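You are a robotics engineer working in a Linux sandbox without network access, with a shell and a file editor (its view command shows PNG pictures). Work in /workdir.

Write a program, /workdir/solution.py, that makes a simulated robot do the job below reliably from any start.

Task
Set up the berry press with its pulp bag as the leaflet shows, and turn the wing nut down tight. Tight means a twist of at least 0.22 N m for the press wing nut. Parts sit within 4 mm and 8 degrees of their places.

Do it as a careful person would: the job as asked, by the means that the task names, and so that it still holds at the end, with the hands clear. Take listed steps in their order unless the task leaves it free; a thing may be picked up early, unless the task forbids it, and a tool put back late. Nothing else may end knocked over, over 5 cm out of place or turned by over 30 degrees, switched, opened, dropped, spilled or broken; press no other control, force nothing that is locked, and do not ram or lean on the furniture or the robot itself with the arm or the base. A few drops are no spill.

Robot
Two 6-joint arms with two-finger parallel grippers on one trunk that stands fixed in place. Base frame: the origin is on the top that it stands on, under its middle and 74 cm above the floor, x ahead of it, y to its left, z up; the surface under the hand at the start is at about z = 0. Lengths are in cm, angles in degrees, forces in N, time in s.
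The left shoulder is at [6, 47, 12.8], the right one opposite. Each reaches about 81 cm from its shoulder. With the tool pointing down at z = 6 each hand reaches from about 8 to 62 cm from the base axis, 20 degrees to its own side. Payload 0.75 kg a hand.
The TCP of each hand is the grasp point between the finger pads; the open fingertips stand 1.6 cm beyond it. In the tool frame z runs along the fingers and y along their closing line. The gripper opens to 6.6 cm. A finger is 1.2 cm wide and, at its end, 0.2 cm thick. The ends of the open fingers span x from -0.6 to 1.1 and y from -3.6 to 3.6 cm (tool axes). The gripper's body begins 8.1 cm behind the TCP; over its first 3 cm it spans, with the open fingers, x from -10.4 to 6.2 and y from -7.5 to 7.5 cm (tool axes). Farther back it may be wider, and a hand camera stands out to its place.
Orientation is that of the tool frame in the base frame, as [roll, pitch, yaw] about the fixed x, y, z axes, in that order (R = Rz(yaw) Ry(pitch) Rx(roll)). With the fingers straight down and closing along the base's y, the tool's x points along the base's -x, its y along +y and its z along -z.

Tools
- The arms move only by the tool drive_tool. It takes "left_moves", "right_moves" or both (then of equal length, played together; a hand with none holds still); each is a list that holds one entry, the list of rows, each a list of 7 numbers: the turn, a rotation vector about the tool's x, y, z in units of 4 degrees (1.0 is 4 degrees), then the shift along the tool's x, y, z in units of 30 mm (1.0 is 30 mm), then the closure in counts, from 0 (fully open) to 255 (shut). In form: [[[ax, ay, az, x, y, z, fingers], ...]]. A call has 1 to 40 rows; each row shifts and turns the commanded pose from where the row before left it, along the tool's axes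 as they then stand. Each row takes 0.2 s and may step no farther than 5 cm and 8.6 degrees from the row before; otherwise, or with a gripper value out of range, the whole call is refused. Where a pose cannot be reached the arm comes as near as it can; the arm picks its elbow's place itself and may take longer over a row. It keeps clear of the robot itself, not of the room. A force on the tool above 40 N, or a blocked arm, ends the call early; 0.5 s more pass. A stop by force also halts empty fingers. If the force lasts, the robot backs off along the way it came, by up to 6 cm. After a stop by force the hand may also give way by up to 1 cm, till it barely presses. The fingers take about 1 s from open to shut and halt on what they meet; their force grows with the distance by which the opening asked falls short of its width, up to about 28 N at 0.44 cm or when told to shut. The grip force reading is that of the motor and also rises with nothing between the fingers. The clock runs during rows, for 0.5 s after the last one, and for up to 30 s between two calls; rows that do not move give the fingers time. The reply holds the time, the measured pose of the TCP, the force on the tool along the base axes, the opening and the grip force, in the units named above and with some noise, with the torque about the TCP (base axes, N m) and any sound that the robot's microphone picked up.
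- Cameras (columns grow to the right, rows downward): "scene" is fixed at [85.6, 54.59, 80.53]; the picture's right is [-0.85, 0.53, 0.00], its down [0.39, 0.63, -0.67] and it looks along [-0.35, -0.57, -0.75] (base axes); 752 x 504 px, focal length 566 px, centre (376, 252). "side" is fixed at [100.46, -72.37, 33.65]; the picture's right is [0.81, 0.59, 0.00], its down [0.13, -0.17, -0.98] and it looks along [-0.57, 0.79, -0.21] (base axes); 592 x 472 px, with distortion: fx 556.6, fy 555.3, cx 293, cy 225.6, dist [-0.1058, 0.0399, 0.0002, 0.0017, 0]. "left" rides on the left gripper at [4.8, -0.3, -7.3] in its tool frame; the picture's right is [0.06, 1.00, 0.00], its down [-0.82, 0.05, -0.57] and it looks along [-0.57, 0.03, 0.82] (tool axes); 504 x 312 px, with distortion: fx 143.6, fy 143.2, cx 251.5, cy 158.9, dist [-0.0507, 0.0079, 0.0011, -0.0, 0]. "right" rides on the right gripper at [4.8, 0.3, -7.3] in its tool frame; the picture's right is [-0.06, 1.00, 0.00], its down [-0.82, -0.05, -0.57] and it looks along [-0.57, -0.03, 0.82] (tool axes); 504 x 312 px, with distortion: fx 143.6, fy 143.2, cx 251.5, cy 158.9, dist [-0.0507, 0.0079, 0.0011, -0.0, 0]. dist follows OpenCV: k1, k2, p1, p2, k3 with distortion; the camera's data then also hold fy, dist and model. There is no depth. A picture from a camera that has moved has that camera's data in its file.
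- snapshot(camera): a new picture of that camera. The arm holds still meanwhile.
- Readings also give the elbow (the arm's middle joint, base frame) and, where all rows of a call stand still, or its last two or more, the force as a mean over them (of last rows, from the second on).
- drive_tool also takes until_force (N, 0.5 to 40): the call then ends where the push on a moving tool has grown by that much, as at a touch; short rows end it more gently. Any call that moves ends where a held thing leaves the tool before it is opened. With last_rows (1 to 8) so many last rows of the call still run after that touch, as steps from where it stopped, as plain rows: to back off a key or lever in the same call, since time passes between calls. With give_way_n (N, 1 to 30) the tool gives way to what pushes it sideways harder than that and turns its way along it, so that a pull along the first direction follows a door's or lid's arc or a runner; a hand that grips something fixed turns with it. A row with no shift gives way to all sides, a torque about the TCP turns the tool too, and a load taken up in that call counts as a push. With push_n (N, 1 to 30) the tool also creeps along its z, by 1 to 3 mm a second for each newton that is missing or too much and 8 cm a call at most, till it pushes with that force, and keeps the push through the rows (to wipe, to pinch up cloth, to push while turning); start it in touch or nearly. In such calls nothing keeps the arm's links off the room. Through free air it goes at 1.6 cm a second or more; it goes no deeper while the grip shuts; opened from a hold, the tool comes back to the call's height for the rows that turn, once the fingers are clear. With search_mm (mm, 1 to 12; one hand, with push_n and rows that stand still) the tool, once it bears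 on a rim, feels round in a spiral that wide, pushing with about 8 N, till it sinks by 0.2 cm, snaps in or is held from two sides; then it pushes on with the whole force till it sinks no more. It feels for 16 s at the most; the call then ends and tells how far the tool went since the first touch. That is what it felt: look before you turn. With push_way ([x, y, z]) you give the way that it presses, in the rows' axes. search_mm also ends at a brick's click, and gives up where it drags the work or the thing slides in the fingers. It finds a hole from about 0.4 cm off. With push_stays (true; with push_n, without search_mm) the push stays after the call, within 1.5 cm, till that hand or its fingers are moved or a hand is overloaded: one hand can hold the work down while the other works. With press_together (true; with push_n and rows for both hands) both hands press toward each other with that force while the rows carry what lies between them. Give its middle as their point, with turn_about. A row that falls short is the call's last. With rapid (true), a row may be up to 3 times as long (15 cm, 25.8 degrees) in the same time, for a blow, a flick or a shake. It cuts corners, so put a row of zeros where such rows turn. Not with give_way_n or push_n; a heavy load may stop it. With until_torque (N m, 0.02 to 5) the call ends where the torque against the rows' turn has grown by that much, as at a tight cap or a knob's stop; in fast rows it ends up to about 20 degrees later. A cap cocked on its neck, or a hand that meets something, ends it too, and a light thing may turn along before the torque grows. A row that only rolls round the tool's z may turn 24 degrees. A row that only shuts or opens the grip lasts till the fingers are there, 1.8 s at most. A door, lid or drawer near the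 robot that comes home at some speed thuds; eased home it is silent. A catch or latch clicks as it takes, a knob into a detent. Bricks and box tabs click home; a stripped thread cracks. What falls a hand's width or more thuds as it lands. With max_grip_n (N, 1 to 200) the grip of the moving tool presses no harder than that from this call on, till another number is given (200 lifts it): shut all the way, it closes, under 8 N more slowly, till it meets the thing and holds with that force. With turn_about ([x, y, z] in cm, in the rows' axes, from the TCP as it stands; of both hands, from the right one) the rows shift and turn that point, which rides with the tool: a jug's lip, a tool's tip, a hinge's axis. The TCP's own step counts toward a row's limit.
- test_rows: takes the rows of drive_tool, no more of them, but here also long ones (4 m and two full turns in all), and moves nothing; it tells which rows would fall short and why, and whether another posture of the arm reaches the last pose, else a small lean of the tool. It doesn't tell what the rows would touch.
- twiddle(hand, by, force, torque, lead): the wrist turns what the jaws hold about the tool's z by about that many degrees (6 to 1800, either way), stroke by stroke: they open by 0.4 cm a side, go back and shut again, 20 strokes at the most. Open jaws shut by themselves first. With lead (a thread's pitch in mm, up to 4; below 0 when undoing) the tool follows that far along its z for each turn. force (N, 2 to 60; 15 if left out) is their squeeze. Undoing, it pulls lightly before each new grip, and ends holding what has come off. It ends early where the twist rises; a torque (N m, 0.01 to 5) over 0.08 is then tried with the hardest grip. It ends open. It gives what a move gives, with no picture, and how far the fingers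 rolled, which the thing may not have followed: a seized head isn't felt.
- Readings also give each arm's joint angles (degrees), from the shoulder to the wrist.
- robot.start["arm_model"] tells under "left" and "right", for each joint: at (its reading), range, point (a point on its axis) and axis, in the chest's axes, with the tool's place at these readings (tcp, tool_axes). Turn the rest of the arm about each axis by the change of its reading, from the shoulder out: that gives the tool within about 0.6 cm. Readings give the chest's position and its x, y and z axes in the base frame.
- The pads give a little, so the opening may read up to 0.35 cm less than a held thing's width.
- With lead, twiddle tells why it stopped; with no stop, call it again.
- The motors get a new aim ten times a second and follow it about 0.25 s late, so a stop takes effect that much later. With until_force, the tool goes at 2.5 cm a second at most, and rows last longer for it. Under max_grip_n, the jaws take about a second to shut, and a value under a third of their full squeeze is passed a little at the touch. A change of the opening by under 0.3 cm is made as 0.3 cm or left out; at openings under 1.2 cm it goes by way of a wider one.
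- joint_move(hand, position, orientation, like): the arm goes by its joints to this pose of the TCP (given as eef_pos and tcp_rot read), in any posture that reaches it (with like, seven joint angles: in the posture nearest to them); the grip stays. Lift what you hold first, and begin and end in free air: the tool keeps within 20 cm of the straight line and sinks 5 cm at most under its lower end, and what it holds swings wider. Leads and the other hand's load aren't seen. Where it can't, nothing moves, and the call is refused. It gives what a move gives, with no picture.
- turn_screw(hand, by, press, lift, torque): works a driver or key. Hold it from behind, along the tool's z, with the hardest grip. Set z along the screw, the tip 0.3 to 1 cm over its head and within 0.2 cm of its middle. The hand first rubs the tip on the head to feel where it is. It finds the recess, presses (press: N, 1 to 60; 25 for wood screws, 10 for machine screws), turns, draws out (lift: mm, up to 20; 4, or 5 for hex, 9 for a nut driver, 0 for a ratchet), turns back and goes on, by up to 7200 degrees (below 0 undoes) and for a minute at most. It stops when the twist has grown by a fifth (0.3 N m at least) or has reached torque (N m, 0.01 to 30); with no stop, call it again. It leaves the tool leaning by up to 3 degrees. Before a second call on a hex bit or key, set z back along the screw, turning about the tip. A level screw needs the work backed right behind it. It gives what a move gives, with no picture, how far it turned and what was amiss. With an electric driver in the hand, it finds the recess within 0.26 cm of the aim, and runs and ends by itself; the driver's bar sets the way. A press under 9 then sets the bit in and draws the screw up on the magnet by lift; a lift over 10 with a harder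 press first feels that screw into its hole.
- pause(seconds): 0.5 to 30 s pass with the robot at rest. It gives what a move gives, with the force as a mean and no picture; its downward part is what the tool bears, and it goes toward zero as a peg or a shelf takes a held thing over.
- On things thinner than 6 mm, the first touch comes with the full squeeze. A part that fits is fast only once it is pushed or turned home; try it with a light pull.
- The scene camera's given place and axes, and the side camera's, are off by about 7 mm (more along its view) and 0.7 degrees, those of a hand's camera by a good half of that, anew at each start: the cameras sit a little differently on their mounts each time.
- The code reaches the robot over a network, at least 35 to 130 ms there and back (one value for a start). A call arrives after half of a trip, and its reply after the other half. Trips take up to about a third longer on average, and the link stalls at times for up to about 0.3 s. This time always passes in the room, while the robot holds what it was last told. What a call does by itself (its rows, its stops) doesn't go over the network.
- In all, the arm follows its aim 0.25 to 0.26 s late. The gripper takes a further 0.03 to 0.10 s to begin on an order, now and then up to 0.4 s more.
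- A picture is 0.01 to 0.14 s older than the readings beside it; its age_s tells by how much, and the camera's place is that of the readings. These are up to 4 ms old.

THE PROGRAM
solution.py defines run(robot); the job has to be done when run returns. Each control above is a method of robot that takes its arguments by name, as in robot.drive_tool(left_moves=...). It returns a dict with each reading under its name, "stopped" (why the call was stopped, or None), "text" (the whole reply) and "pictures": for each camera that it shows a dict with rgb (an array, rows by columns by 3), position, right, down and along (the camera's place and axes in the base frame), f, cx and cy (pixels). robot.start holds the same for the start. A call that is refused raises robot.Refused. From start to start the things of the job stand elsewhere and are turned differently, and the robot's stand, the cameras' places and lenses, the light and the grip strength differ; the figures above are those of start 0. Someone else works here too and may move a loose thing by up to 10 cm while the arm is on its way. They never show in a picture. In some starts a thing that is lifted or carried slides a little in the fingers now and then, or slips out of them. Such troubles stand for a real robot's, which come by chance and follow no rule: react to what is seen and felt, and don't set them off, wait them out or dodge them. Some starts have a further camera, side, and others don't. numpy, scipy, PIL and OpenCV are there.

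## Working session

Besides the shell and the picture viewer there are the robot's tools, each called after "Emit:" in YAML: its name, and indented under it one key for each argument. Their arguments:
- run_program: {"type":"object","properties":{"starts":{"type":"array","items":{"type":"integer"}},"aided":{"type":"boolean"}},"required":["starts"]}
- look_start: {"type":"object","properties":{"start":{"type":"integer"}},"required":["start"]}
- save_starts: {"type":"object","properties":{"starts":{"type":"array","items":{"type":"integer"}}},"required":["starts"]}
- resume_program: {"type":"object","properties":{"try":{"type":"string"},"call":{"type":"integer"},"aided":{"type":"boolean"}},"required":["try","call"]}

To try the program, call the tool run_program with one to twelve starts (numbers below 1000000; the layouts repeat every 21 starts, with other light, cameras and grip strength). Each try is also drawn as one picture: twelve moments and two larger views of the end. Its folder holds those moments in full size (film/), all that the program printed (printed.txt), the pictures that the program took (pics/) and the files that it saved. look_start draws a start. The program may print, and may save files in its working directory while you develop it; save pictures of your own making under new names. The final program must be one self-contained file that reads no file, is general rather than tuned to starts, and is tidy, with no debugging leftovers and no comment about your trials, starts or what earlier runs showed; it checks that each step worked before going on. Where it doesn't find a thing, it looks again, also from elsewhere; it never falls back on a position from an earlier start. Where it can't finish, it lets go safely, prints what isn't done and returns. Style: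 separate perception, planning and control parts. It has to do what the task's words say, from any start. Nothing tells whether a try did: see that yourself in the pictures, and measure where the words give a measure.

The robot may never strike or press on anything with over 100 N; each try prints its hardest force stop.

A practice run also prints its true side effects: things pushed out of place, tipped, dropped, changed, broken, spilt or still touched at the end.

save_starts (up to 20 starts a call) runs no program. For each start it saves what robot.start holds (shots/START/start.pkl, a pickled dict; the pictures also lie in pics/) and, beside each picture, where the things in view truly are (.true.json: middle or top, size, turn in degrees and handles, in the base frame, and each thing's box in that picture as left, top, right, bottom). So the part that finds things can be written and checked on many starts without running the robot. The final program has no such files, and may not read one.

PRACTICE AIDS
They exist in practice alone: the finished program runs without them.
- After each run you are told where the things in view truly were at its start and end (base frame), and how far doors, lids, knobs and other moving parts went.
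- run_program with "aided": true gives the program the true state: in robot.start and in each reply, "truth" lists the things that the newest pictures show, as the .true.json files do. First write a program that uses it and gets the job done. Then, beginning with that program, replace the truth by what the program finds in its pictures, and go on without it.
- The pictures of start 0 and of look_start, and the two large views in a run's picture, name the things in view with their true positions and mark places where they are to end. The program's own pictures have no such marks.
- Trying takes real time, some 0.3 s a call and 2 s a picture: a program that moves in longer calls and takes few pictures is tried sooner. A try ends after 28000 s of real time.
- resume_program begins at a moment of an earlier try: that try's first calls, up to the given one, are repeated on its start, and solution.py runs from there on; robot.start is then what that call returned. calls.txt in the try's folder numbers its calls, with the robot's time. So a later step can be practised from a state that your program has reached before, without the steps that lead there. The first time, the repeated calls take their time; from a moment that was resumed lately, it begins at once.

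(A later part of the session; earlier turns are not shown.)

```bash
cd /workdir && cat src/b0_belief.py src/b1_vision.py src/b2_search.py
```

```text
# =============================================================================
# Perception: the Kalman filter
# =============================================================================

def spread(shift=0.0, angle=0.0):
    """Covariance of a twist from its standard deviations (cm and degrees, one each or one an axis)."""
    return np.diag(np.r_[np.broadcast_to(shift, 3), np.radians(np.broadcast_to(angle, 3))] ** 2)


class Unknown:
    """A pose that is being estimated. A chain is a list of these and of plain poses, to be multiplied."""

    def __init__(self, T, slot):
        self.T, self.slot = T, slot


def pose_of(chain):
    return reduce(np.matmul, [link.T if isinstance(link, Unknown) else link for link in chain])


class Belief:
    """All unknown poses and their joint covariance."""

    def __init__(self):
        self.unknowns, self.P = [], np.zeros((0, 0))

    def add(self, T, covariance):
        unknown = Unknown(T, slice(len(self.P), len(self.P) + 6))
        self.unknowns.append(unknown)
        self.P = np.pad(self.P, (0, 6))
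        self.loosen(unknown, covariance)
        return unknown

    def loosen(self, unknown, covariance, keep=1.0):
        self.P[unknown.slot] *= keep
        self.P[:, unknown.slot] *= keep
        self.P[unknown.slot, unknown.slot] += covariance

    def reset(self, unknown, T, covariance):
        unknown.T = T
        self.loosen(unknown, covariance, keep=0.0)

    def fade(self, unknown, covariance, keep):
        """Forget a part of a small correction that holds only where it was learned."""
        unknown.T = moved(SAME, keep * twist_between(SAME, unknown.T))
        self.loosen(unknown, (1 - keep ** 2) * covariance, keep)

    def saved(self):
        return [unknown.T for unknown in self.unknowns], self.P.copy()

    def restore(self, state):
        for unknown, T in zip(self.unknowns, state[0]):
            unknown.T = T
        self.P = state[1].copy()

    def sensitivity(self, chain):
        """How the end of a chain moves (a twist about the base's origin) with each unknown."""
        A, outer = np.zeros((6, len(self.P))), SAME
        for link in chain:
            inner = outer @ pose_of([link])
            if isinstance(link, Unknown):
                x, y, z = inner[:3, 3]
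                block = A[:, link.slot]
                block[:3, :3] = block[3:, 3:] = outer[:3, :3]
                block[:3, 3:] = np.array([[0, -z, y], [z, 0, -x], [-y, x, 0]]) @ outer[:3, :3]
            outer = inner
        return A


# =============================================================================
# Perception: pictures, colours and edges
# =============================================================================

# For each stuff, against the board's colour: the ends of its range in (log R/G, log G/B), the
# scatter about that range, and its least and greatest log brightness.
TINTS = np.array([(0.27, 0.02, 0.90, 0.06, 0.040, -9, 9),      # RED
                  (0.15, -0.05, 0.52, -0.18, 0.035, -9, 9),    # PINK
                  (0.01, 0.01, 0.04, 0.05, 0.030, 0.15, 9),    # WHITE
                  (0.01, 0.00, 0.03, 0.01, 0.030, -9, -0.55),  # BLACK
                  (0.10, 0.27, 0.26, 0.58, 0.035, -9, 9),      # BRASS
                  (0.16, 0.14, 0.27, 0.28, 0.025, -9, -0.1),   # BROWN
                  (0.12, 0.14, 0.24, 0.29, 0.025, -9, 9),      # PINE
                  (0.03, 0.02, 0.15, 0.06, 0.040, -9, 9),      # STEEL
                  (-0.01, -0.01, 0.00, 0.00, 0.018, -9, 0.12),  # MAT
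                  (0.03, 0.04, 0.06, 0.06, 0.018, -9, 9),      # PAPER
                  (0.09, 0.14, 0.13, 0.21, 0.018, -0.4, 9)],   # TABLE
                 np.float32)
GLARE = 0.2


def likeness(tints, stuff, leniency=1.0, shade=0.0):
    """From 0 to 1: how well colours (brightness and two hues, against the board's) suit a stuff."""
    a0, b0, a1, b1, scatter, darkest, brightest = np.moveaxis(TINTS[stuff], -1, 0)
    light, a, b = tints[..., 0], tints[..., 1] - a0, tints[..., 2] - b0
    da, db = a1 - a0, b1 - b0
    along = np.clip((a * da + b * db) / (da * da + db * db), 0, 1)
    off_hue = ((a - along * da) ** 2 + (b - along * db) ** 2) / (scatter * leniency) ** 2
    off_light = np.maximum(np.maximum(darkest - shade - light, light - brightest), 0) / (0.1 * leniency ** 2)
    return np.maximum(np.exp(-0.5 * (off_hue + off_light ** 2)), (light > GLARE) & (stuff == BRASS))


class Placed:
    """Something whose pose is the product of a chain."""

    def __init__(self, chain):
        self.chain, self.T = chain, pose_of(chain)


class Body(Placed):
    """A mesh in a picture. One that isn't traced only hides what is behind it."""

    def __init__(self, mesh, chain, traced=True, owner=None):
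        super().__init__(chain)
        self.mesh, self.traced, self.owner = mesh, traced, owner


def camera_pose(picture):
    """The camera's given place; its axes are right, down and along."""
    u, _, vt = np.linalg.svd(np.column_stack([picture[axis] for axis in ("right", "down", "along")]))
    return pose(picture["position"], u @ vt)


class View(Placed):
    """One picture with its lens."""

    def __init__(self, picture, chain):
        super().__init__(chain)
        self.rgb = np.asarray(picture["rgb"], np.float32)
        self.focal = np.array([picture["f"], picture.get("fy", picture["f"])])
        self.middle = np.array([picture["cx"], picture["cy"]]) - (0 if "dist" in picture else 0.5)
        self.dist = np.array(picture.get("dist", np.zeros(5)), float)
        self.size = np.array(self.rgb.shape[1::-1])
        r, g, b = cv2.split(np.sqrt(self.rgb + 8))
        self.channels = cv2.merge([(r + 2 * g + b) / 4, 1.2 * (r - g), 0.9 * ((r + g) / 2 - b)])
        r, g, b = cv2.split(np.log(cv2.GaussianBlur(self.rgb, (0, 0), 0.6) + 6))
        self.tints = cv2.merge([(r + g + b) / 3, r - g, g - b])

    def pixels(self, points):
        """Pixels of base frame points; those behind the camera land far outside the picture."""
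        local = (points - self.T[:3, 3]) @ self.T[:3, :3]
        depth = np.maximum(local[..., 2], 1e-2)
        x, y = np.clip(local[..., 0] / depth, -6, 6), np.clip(local[..., 1] / depth, -6, 6)
        x = np.where(local[..., 2] > 0.5, x, 6)
        k1, k2, p1, p2, k3 = self.dist
        r2 = x * x + y * y
        gain = 1 + r2 * (k1 + r2 * (k2 + r2 * k3))
        bent = np.stack([x * gain + 2 * p1 * x * y + p2 * (r2 + 2 * x * x),
                         y * gain + p1 * (r2 + 2 * y * y) + 2 * p2 * x * y], -1)
        return bent * self.focal + self.middle

    def inside(self, pixels, margin=3):
        return ((pixels >= margin) & (pixels <= self.size - 1 - margin)).all(-1)

    def commonest_tint(self, points):
        """The well lit colour that most of these points have, or None if too few show it."""
        pixels = self.pixels(points)
        tints = look_up(self.tints, pixels[None])[0][self.inside(pixels)]
        tints = tints[(np.abs(tints[:, 1:]) < 0.12).all(1) & (tints[:, 0] < np.log(252))]
        if len(tints) < 25:
            return None
        alike = np.linalg.norm(tints[:, None, 1:] - tints[None, :, 1:], axis=2) < 0.015
        tints = tints[alike[alike.sum(1).argmax()]]
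        return np.r_[np.percentile(tints[:, 0], 75), np.median(tints[:, 1:], 0)].astype(np.float32)


def look_up(image, pixels):
    """Bilinear samples of an image at an (n, m, 2) array of pixels."""
    return cv2.remap(image, pixels.astype(np.float32), None, cv2.INTER_LINEAR, borderMode=cv2.BORDER_REPLICATE)


def hidden(eye, points, bodies, slack=0.12):
    """Which points lie behind a body, seen from eye."""
    result = np.zeros(len(points), bool)
    rays = points - eye
    lengths = np.linalg.norm(rays, axis=1)
    ends = rays * (1 - slack / lengths[:, None])
    for body in bodies:
        mesh, axes = body.mesh, body.T[:3, :3]
        middle = apply(body.T, mesh.centre) - eye
        nearest = np.clip(rays @ middle / lengths ** 2, 0, 1)[:, None] * rays - middle
        near = np.flatnonzero(((nearest ** 2).sum(1) < mesh.radius ** 2) & ~result)
        if len(near):
            local_eye = (eye - body.T[:3, 3]) @ axes
            facing = mesh.normals @ local_eye - mesh.offsets > 1e-3
            corners = mesh.points[mesh.faces[facing]] - local_eye
            solver = np.linalg.inv(corners.transpose(0, 2, 1)).astype(np.float32)
            local = (ends[near] @ axes).astype(np.float32)
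            a, b, c = (local @ solver[:, k].T for k in range(3))
            result[near] = ((np.minimum(np.minimum(a, b), c) > 0) & (a + b + c > 1)).any(1)
    return result


class Outline:
    """Points on the edges of one body that one view shows, and what the picture has there."""

    def __init__(self, view, body, bodies, spacing=2.0, most=320):
        self.view, self.body = view, body
        mesh, eye = body.mesh, view.T[:3, 3]
        facing = mesh.normals @ apply(inv(body.T), eye) > mesh.offsets
        one, other = facing[mesh.edges[:, 2]], facing[mesh.edges[:, 3]]
        drawn = (one != other) | (mesh.sharp & one)
        edges = np.where(one[:, None], mesh.edges, mesh.edges[:, [1, 0, 3, 2]])[drawn]
        starts, ends = mesh.points[edges[:, 0]], mesh.points[edges[:, 1]]
        a, b = (unit(apply(body.T, p) - eye) for p in (starts, ends))
        total = np.r_[0, np.cumsum(np.linalg.norm(a - b, axis=1) * view.focal[0])]
        step = max(spacing, total[-1] / most)
        marks = np.arange(step / 2, total[-1], step)
        k = np.searchsorted(total, marks) - 1
        local = starts[k] + ((marks - total[k]) / np.diff(total)[k])[:, None] * (ends - starts)[k]
        points = apply(body.T, local)
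        pixels = view.pixels(points)
        tangents = unit(view.pixels(points + 0.02 * unit(ends - starts)[k] @ body.T[:3, :3].T) - pixels)
        keep = view.inside(pixels)
        keep[keep] = ~hidden(eye, points[keep], bodies)
        self.local, self.pixels, self.tangents = local[keep], pixels[keep], tangents[keep]
        self.rim, self.stuff = (one != other)[drawn][k[keep]], mesh.stuff[edges[k[keep], 2]]
        self.outward = self.tangents[:, ::-1] * [-1, 1]
        self.offsets = self.strengths = self.slopes = None

    def scan(self, reach):
        """Look across each edge point for steps in the picture that have the right colour inside."""
        points = apply(self.body.T, self.local)
        self.pixels = self.view.pixels(points)
        nudged = self.view.pixels(points[:, None] + 0.01 * np.eye(3)) - self.pixels[:, None]
        self.slopes = (nudged * self.outward[:, None]).sum(2) / 0.01
        offsets = np.arange(-reach - 1, reach + 1.01, 0.5)
        line = self.pixels[:, None] + offsets[:, None] * self.outward[:, None]
        colours = sum(look_up(self.view.channels, line + side * self.tangents[:, None]) for side in (-1, 0, 1)) / 3
        slope = np.linalg.norm(colours[:, 2:] - colours[:, :-2], axis=2)
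        before, peak, after = slope[:, :-2], slope[:, 1:-1], slope[:, 2:]
        is_step = (peak >= before) & (peak > after)
        inner = look_up(self.view.tints, line[:, 2:-2] - 1.6 * self.outward[:, None])
        suits = 0.1 + 0.9 * likeness(inner, self.stuff[:, None], 2.2, shade=1.2)
        self.offsets = offsets[2:-2] + 0.25 * (before - after) / np.minimum(before - 2 * peak + after, -1e-6) * is_step
        self.strengths = is_step * suits * peak ** 2 / (peak ** 2 + 0.4 ** 2)

    def votes(self, blur):
        """The edge points, how far outside each one the steps lie (pixels), and how much each step counts."""
        points = apply(self.body.T, self.local)
        gaps = self.offsets - ((self.view.pixels(points) - self.pixels) * self.outward).sum(1)[:, None]
        return points, gaps, self.strengths * np.exp(-0.5 * (gaps / blur) ** 2)

    def equations(self, blur):
        """Normal equations for the body's twist against the view; errors common to all points are allowed for."""
        points, gaps, votes = self.votes(blur)
        total = votes.sum(1)
        gaps, weights = (votes * gaps).sum(1) / (total + 1e-9), total / (total + 0.25)
        J = np.column_stack([self.slopes, np.cross(points, self.slopes), self.rim, self.outward, gaps])
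        M = J.T @ (J * weights[:, None]) / (0.8 + 0.5 * blur ** 2)
        common = M[6:9, 6:9] + np.diag(1 / np.square([0.3, 0.15, 0.15]))
        M -= M[:, 6:9] @ np.linalg.solve(common, M[6:9])
        return M[:6, :6], M[:6, 9]

    def support(self):
        """For each point, from 0 to 1: whether the picture has an edge right there."""
        return self.votes(1.0)[2].max(1)


def refresh(placed):
    for item in placed:
        item.T = pose_of(item.chain)


def trace(views, bodies):
    outlines = [Outline(view, body, bodies) for view in views for body in bodies if body.traced]
    return [outline for outline in outlines if len(outline.local) > 4]


def fit(belief, views, bodies, blurs):
    """An iterated Kalman update that draws the bodies' edges onto those in the views, coarse to fine."""
    before, change, outlines = belief.saved()[0], np.zeros(len(belief.P)), []
    refresh(views + bodies)
    for level, blur in enumerate(blurs):
        if level % 2 == 0:
            outlines = trace(views, bodies)
        if not outlines:
            return outlines
        reach = {id(item): belief.sensitivity(item.chain) for o in outlines for item in (o.body, o.view)}
        A = np.vstack([reach[id(o.body)] - reach[id(o.view)] for o in outlines])
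        PA = belief.P @ A.T
        APA, H, g = A @ PA, np.zeros((len(A), len(A))), np.zeros(len(A))
        for outline in outlines:
            outline.scan(np.ceil(2.5 * blur))
        for _ in range(3):
            for k, outline in enumerate(outlines):
                rows = slice(6 * k, 6 * k + 6)
                H[rows, rows], g[rows] = outline.equations(blur)
            gain = PA @ np.linalg.inv(np.eye(len(A)) + H @ APA)
            change += 1.3 * (gain @ (g + H @ (A @ change)) - change)
            for unknown, T in zip(belief.unknowns, before):
                unknown.T = moved(T, change[unknown.slot])
            refresh(views + bodies)
    P = belief.P - gain @ H @ PA.T
    belief.P = (P + P.T) / 2
    return outlines


# =============================================================================
# Perception: finding things that may be anywhere on the table
# =============================================================================

CELL = 0.5
TABLE_GRID = np.stack(np.meshgrid(np.arange(-10, 95, CELL), np.arange(-65, 65, CELL), [0.0], indexing="ij"), -1)[:, :, 0]


def from_above(view, image, height):
    """An image of the view, laid out on the table's grid at some height."""
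    pixels = view.pixels(TABLE_GRID + height * UP)
    return look_up(image, pixels) * view.inside(pixels).astype(np.float32)


def unexplained(view, bodies):
    """An image that is 0 where these bodies are and 1 elsewhere."""
    mask = np.ones(view.rgb.shape[:2], np.uint8)
    for body in bodies:
        points = apply(body.T, body.mesh.points)
        ahead = (points - view.T[:3, 3]) @ view.T[:3, 2] > 0.5
        pixels = np.clip(view.pixels(points), -9999, 9999).round().astype(np.int32)
        for face in body.mesh.faces[ahead[body.mesh.faces].all(1)]:
            cv2.fillConvexPoly(mask, pixels[face], 0)
    return mask.astype(np.float32)


def guess_board(view):
    """The board's pose: a rectangle with its own colour inside the edge and wood outside."""
    mat, wood = (from_above(view, likeness(view.tints, stuff, 1.3), BOARD_TOP) for stuff in (MAT, PINE))
    offsets = np.stack(np.meshgrid(*[np.arange(-46, 46.1, CELL)] * 2, indexing="ij"), -1)
    guesses = []
    for yaw in range(0, 180, 2):
        beyond = (np.abs(offsets @ rot("z", yaw)[:2, :2]) - BOARD.mesh.half[:2] + 0.5).max(-1)
        kernel = (-np.sign(beyond) * (np.abs(beyond) < 2)).astype(np.float32)
        score = cv2.filter2D(mat - wood, -1, kernel, borderType=cv2.BORDER_CONSTANT)
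        guesses.append((score.max(), *TABLE_GRID.reshape(-1, 3)[score.argmax(), :2], BOARD_TOP, yaw))
    return flat_pose(*max(guesses)[1:])


def guess_leaflet(view, board):
    """The pose of the leaflet, which faces away from the robot: paper inside its face's edges and none outside."""
    paper = cv2.GaussianBlur(likeness(view.tints, PAPER) * np.exp(np.minimum(view.tints[..., 0], 0))
                             - likeness(view.tints, MAT), (0, 0), 2)
    corners = LEAFLET.mesh.points[[0, 4, 7, 3]]
    sides = np.roll(corners, -1, 0) - corners
    edge = (corners + np.linspace(0.04, 0.96, 10)[:, None, None] * sides).reshape(-1, 3)
    inwards = np.tile(unit(np.roll(sides, -1, 0)), (10, 1))
    spots = apply(board, [(x, y, 0) for x in range(-16, 17) for y in range(-5, 32)])
    guesses = []
    for yaw in yaw_of(board) + np.arange(-30, 31, 3):
        inner, outer = (view.pixels(spots[:, None] + (edge + way * inwards) @ rot("z", yaw).T) for way in (1.3, -1.3))
        score = ((look_up(paper, inner) - look_up(paper, outer)) * view.inside(outer)).sum(1)
        guesses.append((score.max(), *spots[score.argmax()], yaw))
    return flat_pose(*max(guesses)[1:])


def past_edge(board, points):
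    """How far points lie outside the board (negative on it), and the way out."""
    local = apply(inv(board), points)[..., :2]
    beyond = np.abs(local) - BOARD.mesh.half[:2]
    return beyond.max(-1), (np.sign(local) * (beyond == beyond.max(-1, keepdims=True))) @ board[:3, :2].T


def guess_table(view, board):
    """The cells of the grid that are on the table top and not far from the board."""
    beyond = past_edge(board, TABLE_GRID)[0]
    top = (cv2.blur(from_above(view, likeness(view.tints, TABLE, 2), 0), (3, 3)) > 0.5) | (beyond < 1)
    labels = cv2.connectedComponents(cv2.morphologyEx(top.astype(np.uint8), cv2.MORPH_OPEN, np.ones((5, 5))))[1]
    hull = cv2.convexHull(np.argwhere(labels.T == labels.flat[beyond.argmin()]).astype(np.int32))
    beside = apply(inv(board), TABLE_GRID)[..., 1] > -BOARD.mesh.half[1]
    return ((cv2.fillConvexPoly(np.zeros(top.shape, np.uint8), hull, 1) > 0) | beside) & (beyond < 22)


def at_rest(mesh, T, board):
    """The pose in which a thing comes to lie: on the board, on the table or tipped over the board's edge."""
    centre = apply(T, mesh.centre)
    beyond, way_out = past_edge(board, centre)
    if mesh is BASE.mesh:
        return shifted(T, (BOARD_TOP * (beyond < 0) - T[2, 3]) * UP)
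    poses = []
    for tip in range(0, 31, 2) if 0 < beyond < mesh.radius else [0]:
        tipped = pose(centre, exp_rot(np.radians(tip) * np.cross(UP, way_out))) @ shifted(T, -centre)
        points = apply(tipped, np.vstack([mesh.points, mesh.skin]))
        poses.append(shifted(tipped, (BOARD_TOP * (past_edge(board, points)[0] < 0) - points[:, 2]).max() * UP))
    return min(poses, key=lambda T: apply(T, mesh.centre)[2])


def peaks(score, apart, count):
    """The table cells with the highest scores, some way apart."""
    score, found = score.copy(), []
    while len(found) < count and score.max() > 0.03:
        found.append(TABLE_GRID.reshape(-1, 3)[score.argmax()])
        score[np.linalg.norm(TABLE_GRID - found[-1], axis=-1) < apart] = 0
    return found


def template(view, mesh, T):
    """Pixels on a mesh with their shares of it, and pixels just outside it."""
    points = apply(T, mesh.skin)
    shares = (unit(view.T[:3, 3] - points) * (mesh.normals[mesh.skin_faces] @ T[:3, :3].T)).sum(1)
    hull = cv2.convexHull(view.pixels(apply(T, mesh.points)).astype(np.float32))[:, 0]
    sides = np.roll(hull, -1, 0) - hull
    total = np.r_[0, np.cumsum(np.linalg.norm(sides, axis=1))]
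    marks = (np.arange(48) + 0.5) / 48 * total[-1]
    k = np.searchsorted(total, marks) - 1
    around = hull[k] + (marks - total[k])[:, None] * unit(sides[k])
    return view.pixels(points[shares > 0]), shares[shares > 0], around + unit(sides[k])[:, ::-1] * [2.5, -2.5]


def guess_poses(view, kind, others, board, table, count):
    """The likeliest poses of a part by colour: its own inside its outline, and not around it."""
    mesh, free = kind.mesh, unexplained(view, others)
    colour = np.max([likeness(view.tints, stuff) for stuff in set(mesh.stuff) - {STEEL}], 0)
    layers = cv2.merge([colour * (1 - 0.8 * likeness(view.tints, TABLE)) * free, free])
    height = BOARD_TOP + np.median(mesh.skin[:, 2])
    plan, size = from_above(view, layers[..., 0], height) * table, np.sort(mesh.half)[:2].mean() / CELL
    plan = cv2.GaussianBlur(plan, (0, 0), 0.7 * size) - 0.7 * cv2.GaussianBlur(plan, (0, 0), 2 * size)
    steps = np.linspace(-1, 1, 13) * (0.5 + 0.45 * mesh.radius)
    shifts = np.array([(x, y, 0) for x in steps for y in steps])
    guesses = []
    for spot in peaks(plan, 0.6 * mesh.radius, 2 * count):
        for rest in (SAME,) + kind.tumbles:
            tries = []
            for yaw in range(0, (kind.period or 1) if rest is SAME else 360, 12):
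                axes = rot("z", yaw + yaw_of(board)) @ rest[:3, :3]
                T = at_rest(mesh, pose(spot - axes @ mesh.centre, axes), board)
                inside, shares, around = template(view, mesh, T)
                middle = apply(T, mesh.centre)
                slide = (view.pixels(middle + shifts) - view.pixels(middle))[:, None]
                on, off = shares @ look_up(layers, inside + slide) / shares.sum(), look_up(layers, around + slide).mean(1)
                score = on[:, 0] / (0.4 + 0.6 * on[:, 1]) - 0.7 * off[:, 0]
                tries.append((score.max(), shifted(T, shifts[score.argmax()])))
            scores = np.array([score for score, _ in tries])
            guesses += itertools.compress(tries, (scores >= np.roll(scores, 1)) & (scores >= np.roll(scores, -1)))
    chosen = []
    for score, T in sorted(guesses, key=lambda guess: -guess[0]):
        if score > 0.1 and len(chosen) < count and all(np.greater(gap_between(T, C), (1.2, 20)).any() for C in chosen):
            chosen.append(T)
    return chosen
```

```bash
cd /workdir && cat src/b3_world.py src/d0_control.py
```

```text
# =============================================================================
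# Perception: what is believed about the arms, the cameras and the things
# =============================================================================

COARSE, MEDIUM, FINE = (8, 5, 3, 2, 1.2, 0.8), (4, 2.5, 1.4, 0.8), (2, 1.3, 0.8)
SEEN = 0.4


class Hand:
    """Where an arm truly is: its joint readings, with learned errors of its joints, tool and camera."""

    DRIFT = spread(0.07, 0.15)

    def __init__(self, side, start, belief):
        self.side, self.belief = side, belief
        self.linkage = Linkage(np.round(np.add(start["chest position"], start["arm_model"][side]["point"][1]), 1))
        self.errors = [belief.add(SAME, spread(0.04, 0.08 + 0.9 * np.eye(3)[axis])) for axis in (2, 1, 1, 0, 1)]
        self.errors.append(belief.add(SAME, spread(0.25, (0.8, 0.8, 2.0))))
        self.drift = belief.add(SAME, self.DRIFT)
        self.read = self.read_pose(start)
        self.mount = belief.add(inv(self.read) @ camera_pose(start["pictures"][side]), spread(0.33, 0.4))
        self.take(start)

    def read_pose(self, reply):
        axes = Rotation.from_euler("xyz", reply[self.side + "_tcp_rot"], degrees=True).as_matrix()
        return pose(reply[self.side + "_eef_pos"], axes)

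    def take(self, reply):
        travel = np.dot(gap_between(self.read, self.read_pose(reply)), (1, 0.3))
        self.belief.fade(self.drift, self.DRIFT, np.exp(-(travel + min(3 * travel, 1)) / 15))
        self.read, self.width = self.read_pose(reply), reply[self.side + "_gripper_width"]
        self.twist = -np.dot(reply[self.side + "_moment"], self.read[:3, 2])
        self.q, self.angles = self.linkage.inverse(self.read), list(reply[self.side + "_joint angles"])

    def chain(self, q=None):
        links = self.linkage.links(self.q if q is None else q)
        return [link for pair in zip(links, self.errors) for link in pair] + [self.drift]

    def tool(self, q=None):
        return pose_of(self.chain(q))

    def joints_for(self, T):
        """The joint readings at which the tool truly is at T."""
        q = self.linkage.inverse(T)
        for _ in range(3):
            q = self.linkage.inverse(T @ inv(self.tool(q)) @ self.linkage.forward(q))
        return q

    def bodies(self, trace_fingers=False):
        chain = self.chain()
        bodies = [Body(UPPER_ARM, [pose_of(chain[:4])], False), Body(FOREARM, [pose_of(chain[:6])], False),
                  Body(PALM, [pose_of(chain)], False)]
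        for side, (wedge, knuckle) in FINGERS.items():
            finger = chain + [pose((0, side * self.width / 2, 0))]
            bodies += [Body(wedge, finger, trace_fingers, self), Body(knuckle, finger, False)]
        return bodies


class Thing:
    """A thing of the job. Its place is in the base frame, or in the tool's frame while a hand holds it."""

    def __init__(self, kind, belief):
        self.kind, self.mesh = kind, kind.mesh
        self.place = belief.add(SAME, spread())
        self.holder, self.known = None, False

    def chain(self):
        return (self.holder.chain() if self.holder else []) + [self.place]

    @property
    def T(self):
        return pose_of(self.chain())


def matches_of(outlines, least=14):
    """For each owner that shows enough of itself: the share of its edges that the pictures bear out."""
    support = {}
    for outline in outlines:
        support.setdefault(outline.body.owner, []).extend(outline.support())
    return {owner: np.mean(values) for owner, values in support.items() if len(values) >= least}


class World:
    def __init__(self, robot):
        self.robot, self.belief = robot, Belief()
        self.hands = {side: Hand(side, robot.start, self.belief) for side in ("left", "right")}
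        self.stands = {name: self.belief.add(camera_pose(picture), spread(0.9, 0.8))
                       for name, picture in robot.start["pictures"].items() if name not in self.hands}
        self.things = [Thing(kind, self.belief) for kind in
                       (BOARD, BASE, LEAFLET, BAG, GRATE, DRUM, NUT, RING, PLATE, PLATE, BLOCK, BLOCK, YOKE)]
        self.board, self.base, self.leaflet = self.things[:3]
        self.balance, self.table = {}, None

    def all(self, kind):
        return [thing for thing in self.things if thing.kind is kind]

    def take(self, reply):
        for hand in self.hands.values():
            hand.take(reply)

    def view(self, camera):
        """A new picture, its colours set against the board's."""
        hand = self.hands.get(camera)
        picture = self.robot.snapshot(camera=camera)["pictures"][camera]
        view = View(picture, hand.chain() + [hand.mount] if hand else [self.stands[camera]])
        points = TABLE_GRID[::4, ::4].reshape(-1, 3) + BOARD_TOP * UP
        if self.board.known:
            points = points[past_edge(self.board.T, points)[0] < -1.5]
            points = points[~hidden(view.T[:3, 3], points, self.bodies(()))]
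        else:
            points = points[(np.abs(points[:, :2] - (45, 0)) < (15, 30)).all(1)]
        tint = view.commonest_tint(points)
        if tint is not None:
            self.balance.setdefault(camera, []).append(tint)
        tints = self.balance.get(camera, [np.array([np.percentile(view.tints[..., 0], 80), 0, 0])])
        view.tints -= np.r_[tints[-1][0], np.median(tints, 0)[1:]].astype(np.float32)
        return view

    def bodies(self, traced):
        """Everything known as bodies, of which those of the given things and hands are traced."""
        bodies = [Body(thing.mesh, thing.chain(), thing in traced, thing) for thing in self.things if thing.known]
        return bodies + [body for hand in self.hands.values() for body in hand.bodies(hand in traced)]

    def match(self, views, traced, blurs):
        return matches_of(fit(self.belief, views, self.bodies(traced), blurs))

    def update(self, views, blurs=FINE, traced=None):
        """Learn from pictures, leaving out things that aren't where they should be. Returns the matches."""
        traced = self.things if traced is None else traced
        before = self.belief.saved()
        matches = self.match(views, traced, blurs)
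        doubted = [owner for owner, match in matches.items() if match < SEEN - 0.1]
        if doubted:
            self.belief.restore(before)
            matches.update(self.match(views, [owner for owner in traced if owner not in doubted], blurs))
        return matches

    def look(self, *cameras, blurs=FINE):
        return self.update([self.view(camera) for camera in cameras], blurs)

    def put(self, thing, T, covariance, holder=None):
        thing.holder, thing.known = holder, True
        self.belief.reset(thing.place, T, covariance)

    def held_by(self, hand):
        return next((thing for thing in self.things if thing.holder is hand), None)

    def lose(self, hand):
        """Whatever a hand held has to be searched for; its place tells where it was last."""
        thing = self.held_by(hand)
        if thing:
            self.put(thing, thing.T, spread())
            thing.known = False

    def jostle(self):
        """Allow for the press and the parts on it having been pushed a little."""
        self.belief.loosen(self.base.place, spread((0.15, 0.15, 0), (0, 0, 0.3)))
        for thing in self.things:
            if thing.holder is self.base:
                self.belief.loosen(thing.place, spread((0.06, 0.06, 0.01), (0.1, 0.1, 1.0 * bool(thing.kind.period))))

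    def put_on_table(self, thing, T, shift, yaw):
        on_edge = -1 < past_edge(self.board.T, apply(T, thing.mesh.centre))[0] < thing.mesh.radius
        height, tilt = (0.3, 6.0) if on_edge or tilt_of(T) > 45 else (0.02, 0.2)
        self.put(thing, T, spread((shift, shift, height), (tilt, tilt, yaw if thing.kind.period or tilt > 1 else 0)))

    def choose(self, owner, views, setups, blurs):
        """Fit a thing or a hand after each of some setups of the belief, and keep the one that matches best."""
        before, results = self.belief.saved(), []
        for setup in setups:
            handicap = setup() or 0
            results.append((self.match(views, [owner], blurs).get(owner, 0) - handicap, self.belief.saved()))
            self.belief.restore(before)
        match, state = max(results, key=lambda result: result[0], default=(0, before))
        self.belief.restore(state if match >= SEEN else before)
        return match

    def find_fingers(self, hand, view):
        """Learn how a hand's camera sits on its mount from where it shows the fingers."""
        def slide(right, down):
            hand.mount.T = hand.mount.T @ pose((right, down, 0))

        slides = itertools.product((-0.3, 0.3), (-0.6, -0.2, 0.2, 0.6))
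        return self.choose(hand, [view], [partial(slide, *way) for way in slides], COARSE)

    def find_board(self, view):
        """Find the board, and the leaflet that hides a good part of it."""
        before, board = self.belief.saved(), guess_board(view)
        self.put(self.board, board, spread((2, 2, 0), (0, 0, 2)))
        self.put(self.leaflet, guess_leaflet(view, board), spread((2, 2, 0), (0, 0, 4)))
        if self.match([view], [self.board], COARSE).get(self.board, 0) < SEEN - 0.1:
            self.belief.restore(before)
            self.board.known = self.leaflet.known = False
        self.table = guess_table(view, self.board.T)
        return self.board.known

    def find(self, thing, view):
        """Search a whole picture for a thing that lies on the table."""
        thing.holder, thing.known = None, False
        others = [body for body in self.bodies(()) if body.owner is not self.board]
        if thing is self.leaflet:
            guesses = [guess_leaflet(view, self.board.T)]
        else:
            guesses = guess_poses(view, thing.kind, others, self.board.T, self.table, 6)
        setups = [lambda T=T: self.put_on_table(thing, T, 0.2 * thing.mesh.radius, 12) for T in guesses]
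        self.last = self.choose(thing, [view], setups, MEDIUM)
        thing.known = self.last >= SEEN
        return thing.known


# =============================================================================
# Control: servoing an arm whose joints sag and stick
# =============================================================================

SHUT = 255


class Setback(Exception):
    """A step went wrong in a way that a new look and another try may mend."""


def sag(q):
    """How far the arm's own weight turns each joint (degrees)."""
    s, c = np.sin(np.radians(q)), np.cos(np.radians(q))
    level, steep = np.sin(np.radians(q[1] + q[2])), -np.cos(np.radians(q[1] + q[2]))
    hand = level * c[4] - steep * s[4] * c[3]
    return np.array([0, 0.17 * c[1] + 0.85 * s[1] + 0.45 * level + 0.2 * hand, 0.75 * level + 0.2 * hand,
                     -0.5 * level * s[4] * s[3], 0.5 * (level * c[4] * c[3] - steep * s[4]), 0])


class Arm:
    """Each joint is aimed beyond where it is wanted, by a learned lead for either way of turning."""

    FRICTION = np.array([0.22, 0.72, 0.48, 0.2, 0.15, 0.36])

    def __init__(self, robot, world, side):
        self.robot, self.world, self.side, self.hand = robot, world, side, world.hands[side]
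        self.leads, self.ways = np.outer((-1, 1), self.FRICTION), np.zeros(6)
        self.wanted, self.aim, self.closure, self.unloaded = self.hand.q, None, 0, None

    def aim_for(self, q):
        self.ways = np.clip(self.ways + 7 * (q - self.wanted), -1, 1)
        self.wanted = q
        lead = self.leads.mean(0) + self.ways * (self.leads[1] - self.leads[0]) / 2
        return self.hand.linkage.forward(q - sag(q) + lead)

    def synchronise(self):
        """Set the robot's commanded pose, from which all rows count, to where the arm is."""
        self.wanted, self.ways = self.hand.q, np.zeros(6)
        aim = self.aim_for(self.wanted)
        self.world.take(self.robot.joint_move(
            hand=self.side, position=aim[:3, 3].tolist(), like=self.hand.angles,
            orientation=Rotation.from_matrix(aim[:3, :3]).as_euler("xyz", degrees=True).tolist()))
        self.aim = aim

    def drive(self, path, **options):
        """Pass through wanted joint angles, a row for each."""
        if self.aim is None:
            self.synchronise()
        rows = []
        for q in path:
            for aim in line_between(self.aim, self.aim_for(q), 4.8, 8.4):
                step = twist_between(SAME, inv(self.aim) @ aim)
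                rows.append(np.r_[np.degrees(step[3:]) / 4, step[:3] / 3, self.closure].round(6).tolist())
                self.aim = aim
        for first in range(0, len(rows), 40):
            reply = self.robot.drive_tool(**{self.side + "_moves": [rows[first:first + 40]]}, **options)
            self.world.take(reply)
            if reply["stopped"]:
                self.aim, self.leads = None, np.outer((-1, 1), self.FRICTION)
            if "left the tool" in str(reply["stopped"]) or self.closure == SHUT and self.hand.width < 0.25:
                self.world.lose(self.hand)
                raise Setback(f"the {self.side} hand is empty")
            if reply["stopped"]:
                raise Setback(f"the {self.side} arm met something")

    def learn(self, q, gain=0.35):
        """Correct the leads by how far the joints have ended from q, as far as that shows at the tool."""
        error = self.hand.q - q
        J = self.hand.linkage.jacobian(q) * np.repeat((1, 6), 3)[:, None]
        telling = J.T @ np.linalg.solve(J @ J.T + 0.1 ** 2 * np.eye(6), J @ error)
        self.leads -= gain * telling * (0.65 + np.outer((-0.35, 0.35), self.ways))
        half = np.clip((self.leads[1] - self.leads[0]) / 2, 0.5 * self.FRICTION, 1.4 * self.FRICTION)
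        self.leads = np.clip(self.leads.mean(0), -1.5, 1.5) + np.outer((-1, 1), half)
        self.wanted = self.wanted + telling

    def travel(self, q):
        """Go to a posture by a clear route."""
        stops = Room(self.world, self.hand).route(self.hand.q, q, self.hand.width)
        if stops is None:
            raise Setback(f"the {self.side} arm has no clear route")
        legs = [(a, b) for a, b in zip(stops, stops[1:]) if not np.allclose(a, b)]
        self.drive([q for leg in legs for q in joint_line(*leg, 2.2, eased=True)])

    def glide(self, T, step=0.6):
        """Take the tool straight to a true pose."""
        self.drive([self.hand.joints_for(P) for P in line_between(self.hand.tool(self.wanted), T, step)])

    def settle(self, T, point=PINCH, tolerance=0.08):
        """In free air, correct the tool until a point of it is where it would be with the tool at T."""
        leads = self.leads.copy()
        for attempt in range(10):
            miss = np.linalg.norm((apply(self.hand.tool(), point) - apply(T, point)) * (1, 1, 0.6))
            if miss < tolerance * 1.07 ** attempt:
                break
            if attempt >= 4 and miss > 0.4:
                self.leads = leads
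                self.relax()
                raise Setback(f"the {self.side} hand is blocked")
            self.learn(self.wanted)
            self.glide(T)

    def back_away(self):
        self.glide(shifted(backed_off(self.hand.tool(), BACK_OFF / 2), BACK_OFF / 2 * UP))

    def is_ready(self):
        return np.abs(self.hand.q - ready_posture(self.hand)).max() < 4

    def relax(self):
        """Stop pressing on whatever the hand touches."""
        self.wanted, self.ways = self.hand.q, np.zeros(6)
        self.drive([self.wanted])

    def descend(self, T):
        """Lower the tool onto a pose, keeping it on its line, until it is there or something holds it up."""
        start = wanted = height = self.hand.tool()[2, 3] - T[2, 3]
        stalls = 0
        while height > 0.12 and stalls < 2:
            wanted = max(wanted - (0.25 if min(start - height, height) < 1.0 else 0.7), height - 0.7)
            self.learn(self.hand.joints_for(shifted(T, height * UP)))
            self.glide(shifted(T, wanted * UP), 0.4)
            before, height = height, self.hand.tool()[2, 3] - T[2, 3]
            stalls = stalls + 1 if before - height < 0.05 and height - wanted > 0.4 else 0
        return height

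    def open(self, width):
        loaded, self.closure = self.closure == SHUT, round(SHUT * max(1 - width / WIDEST, 0))
        self.drive([self.wanted])
        if loaded:
            self.leads = self.unloaded

    def close(self, force):
        self.closure, self.unloaded = SHUT, self.leads.copy()
        self.drive([self.wanted] * 2, max_grip_n=force)
```

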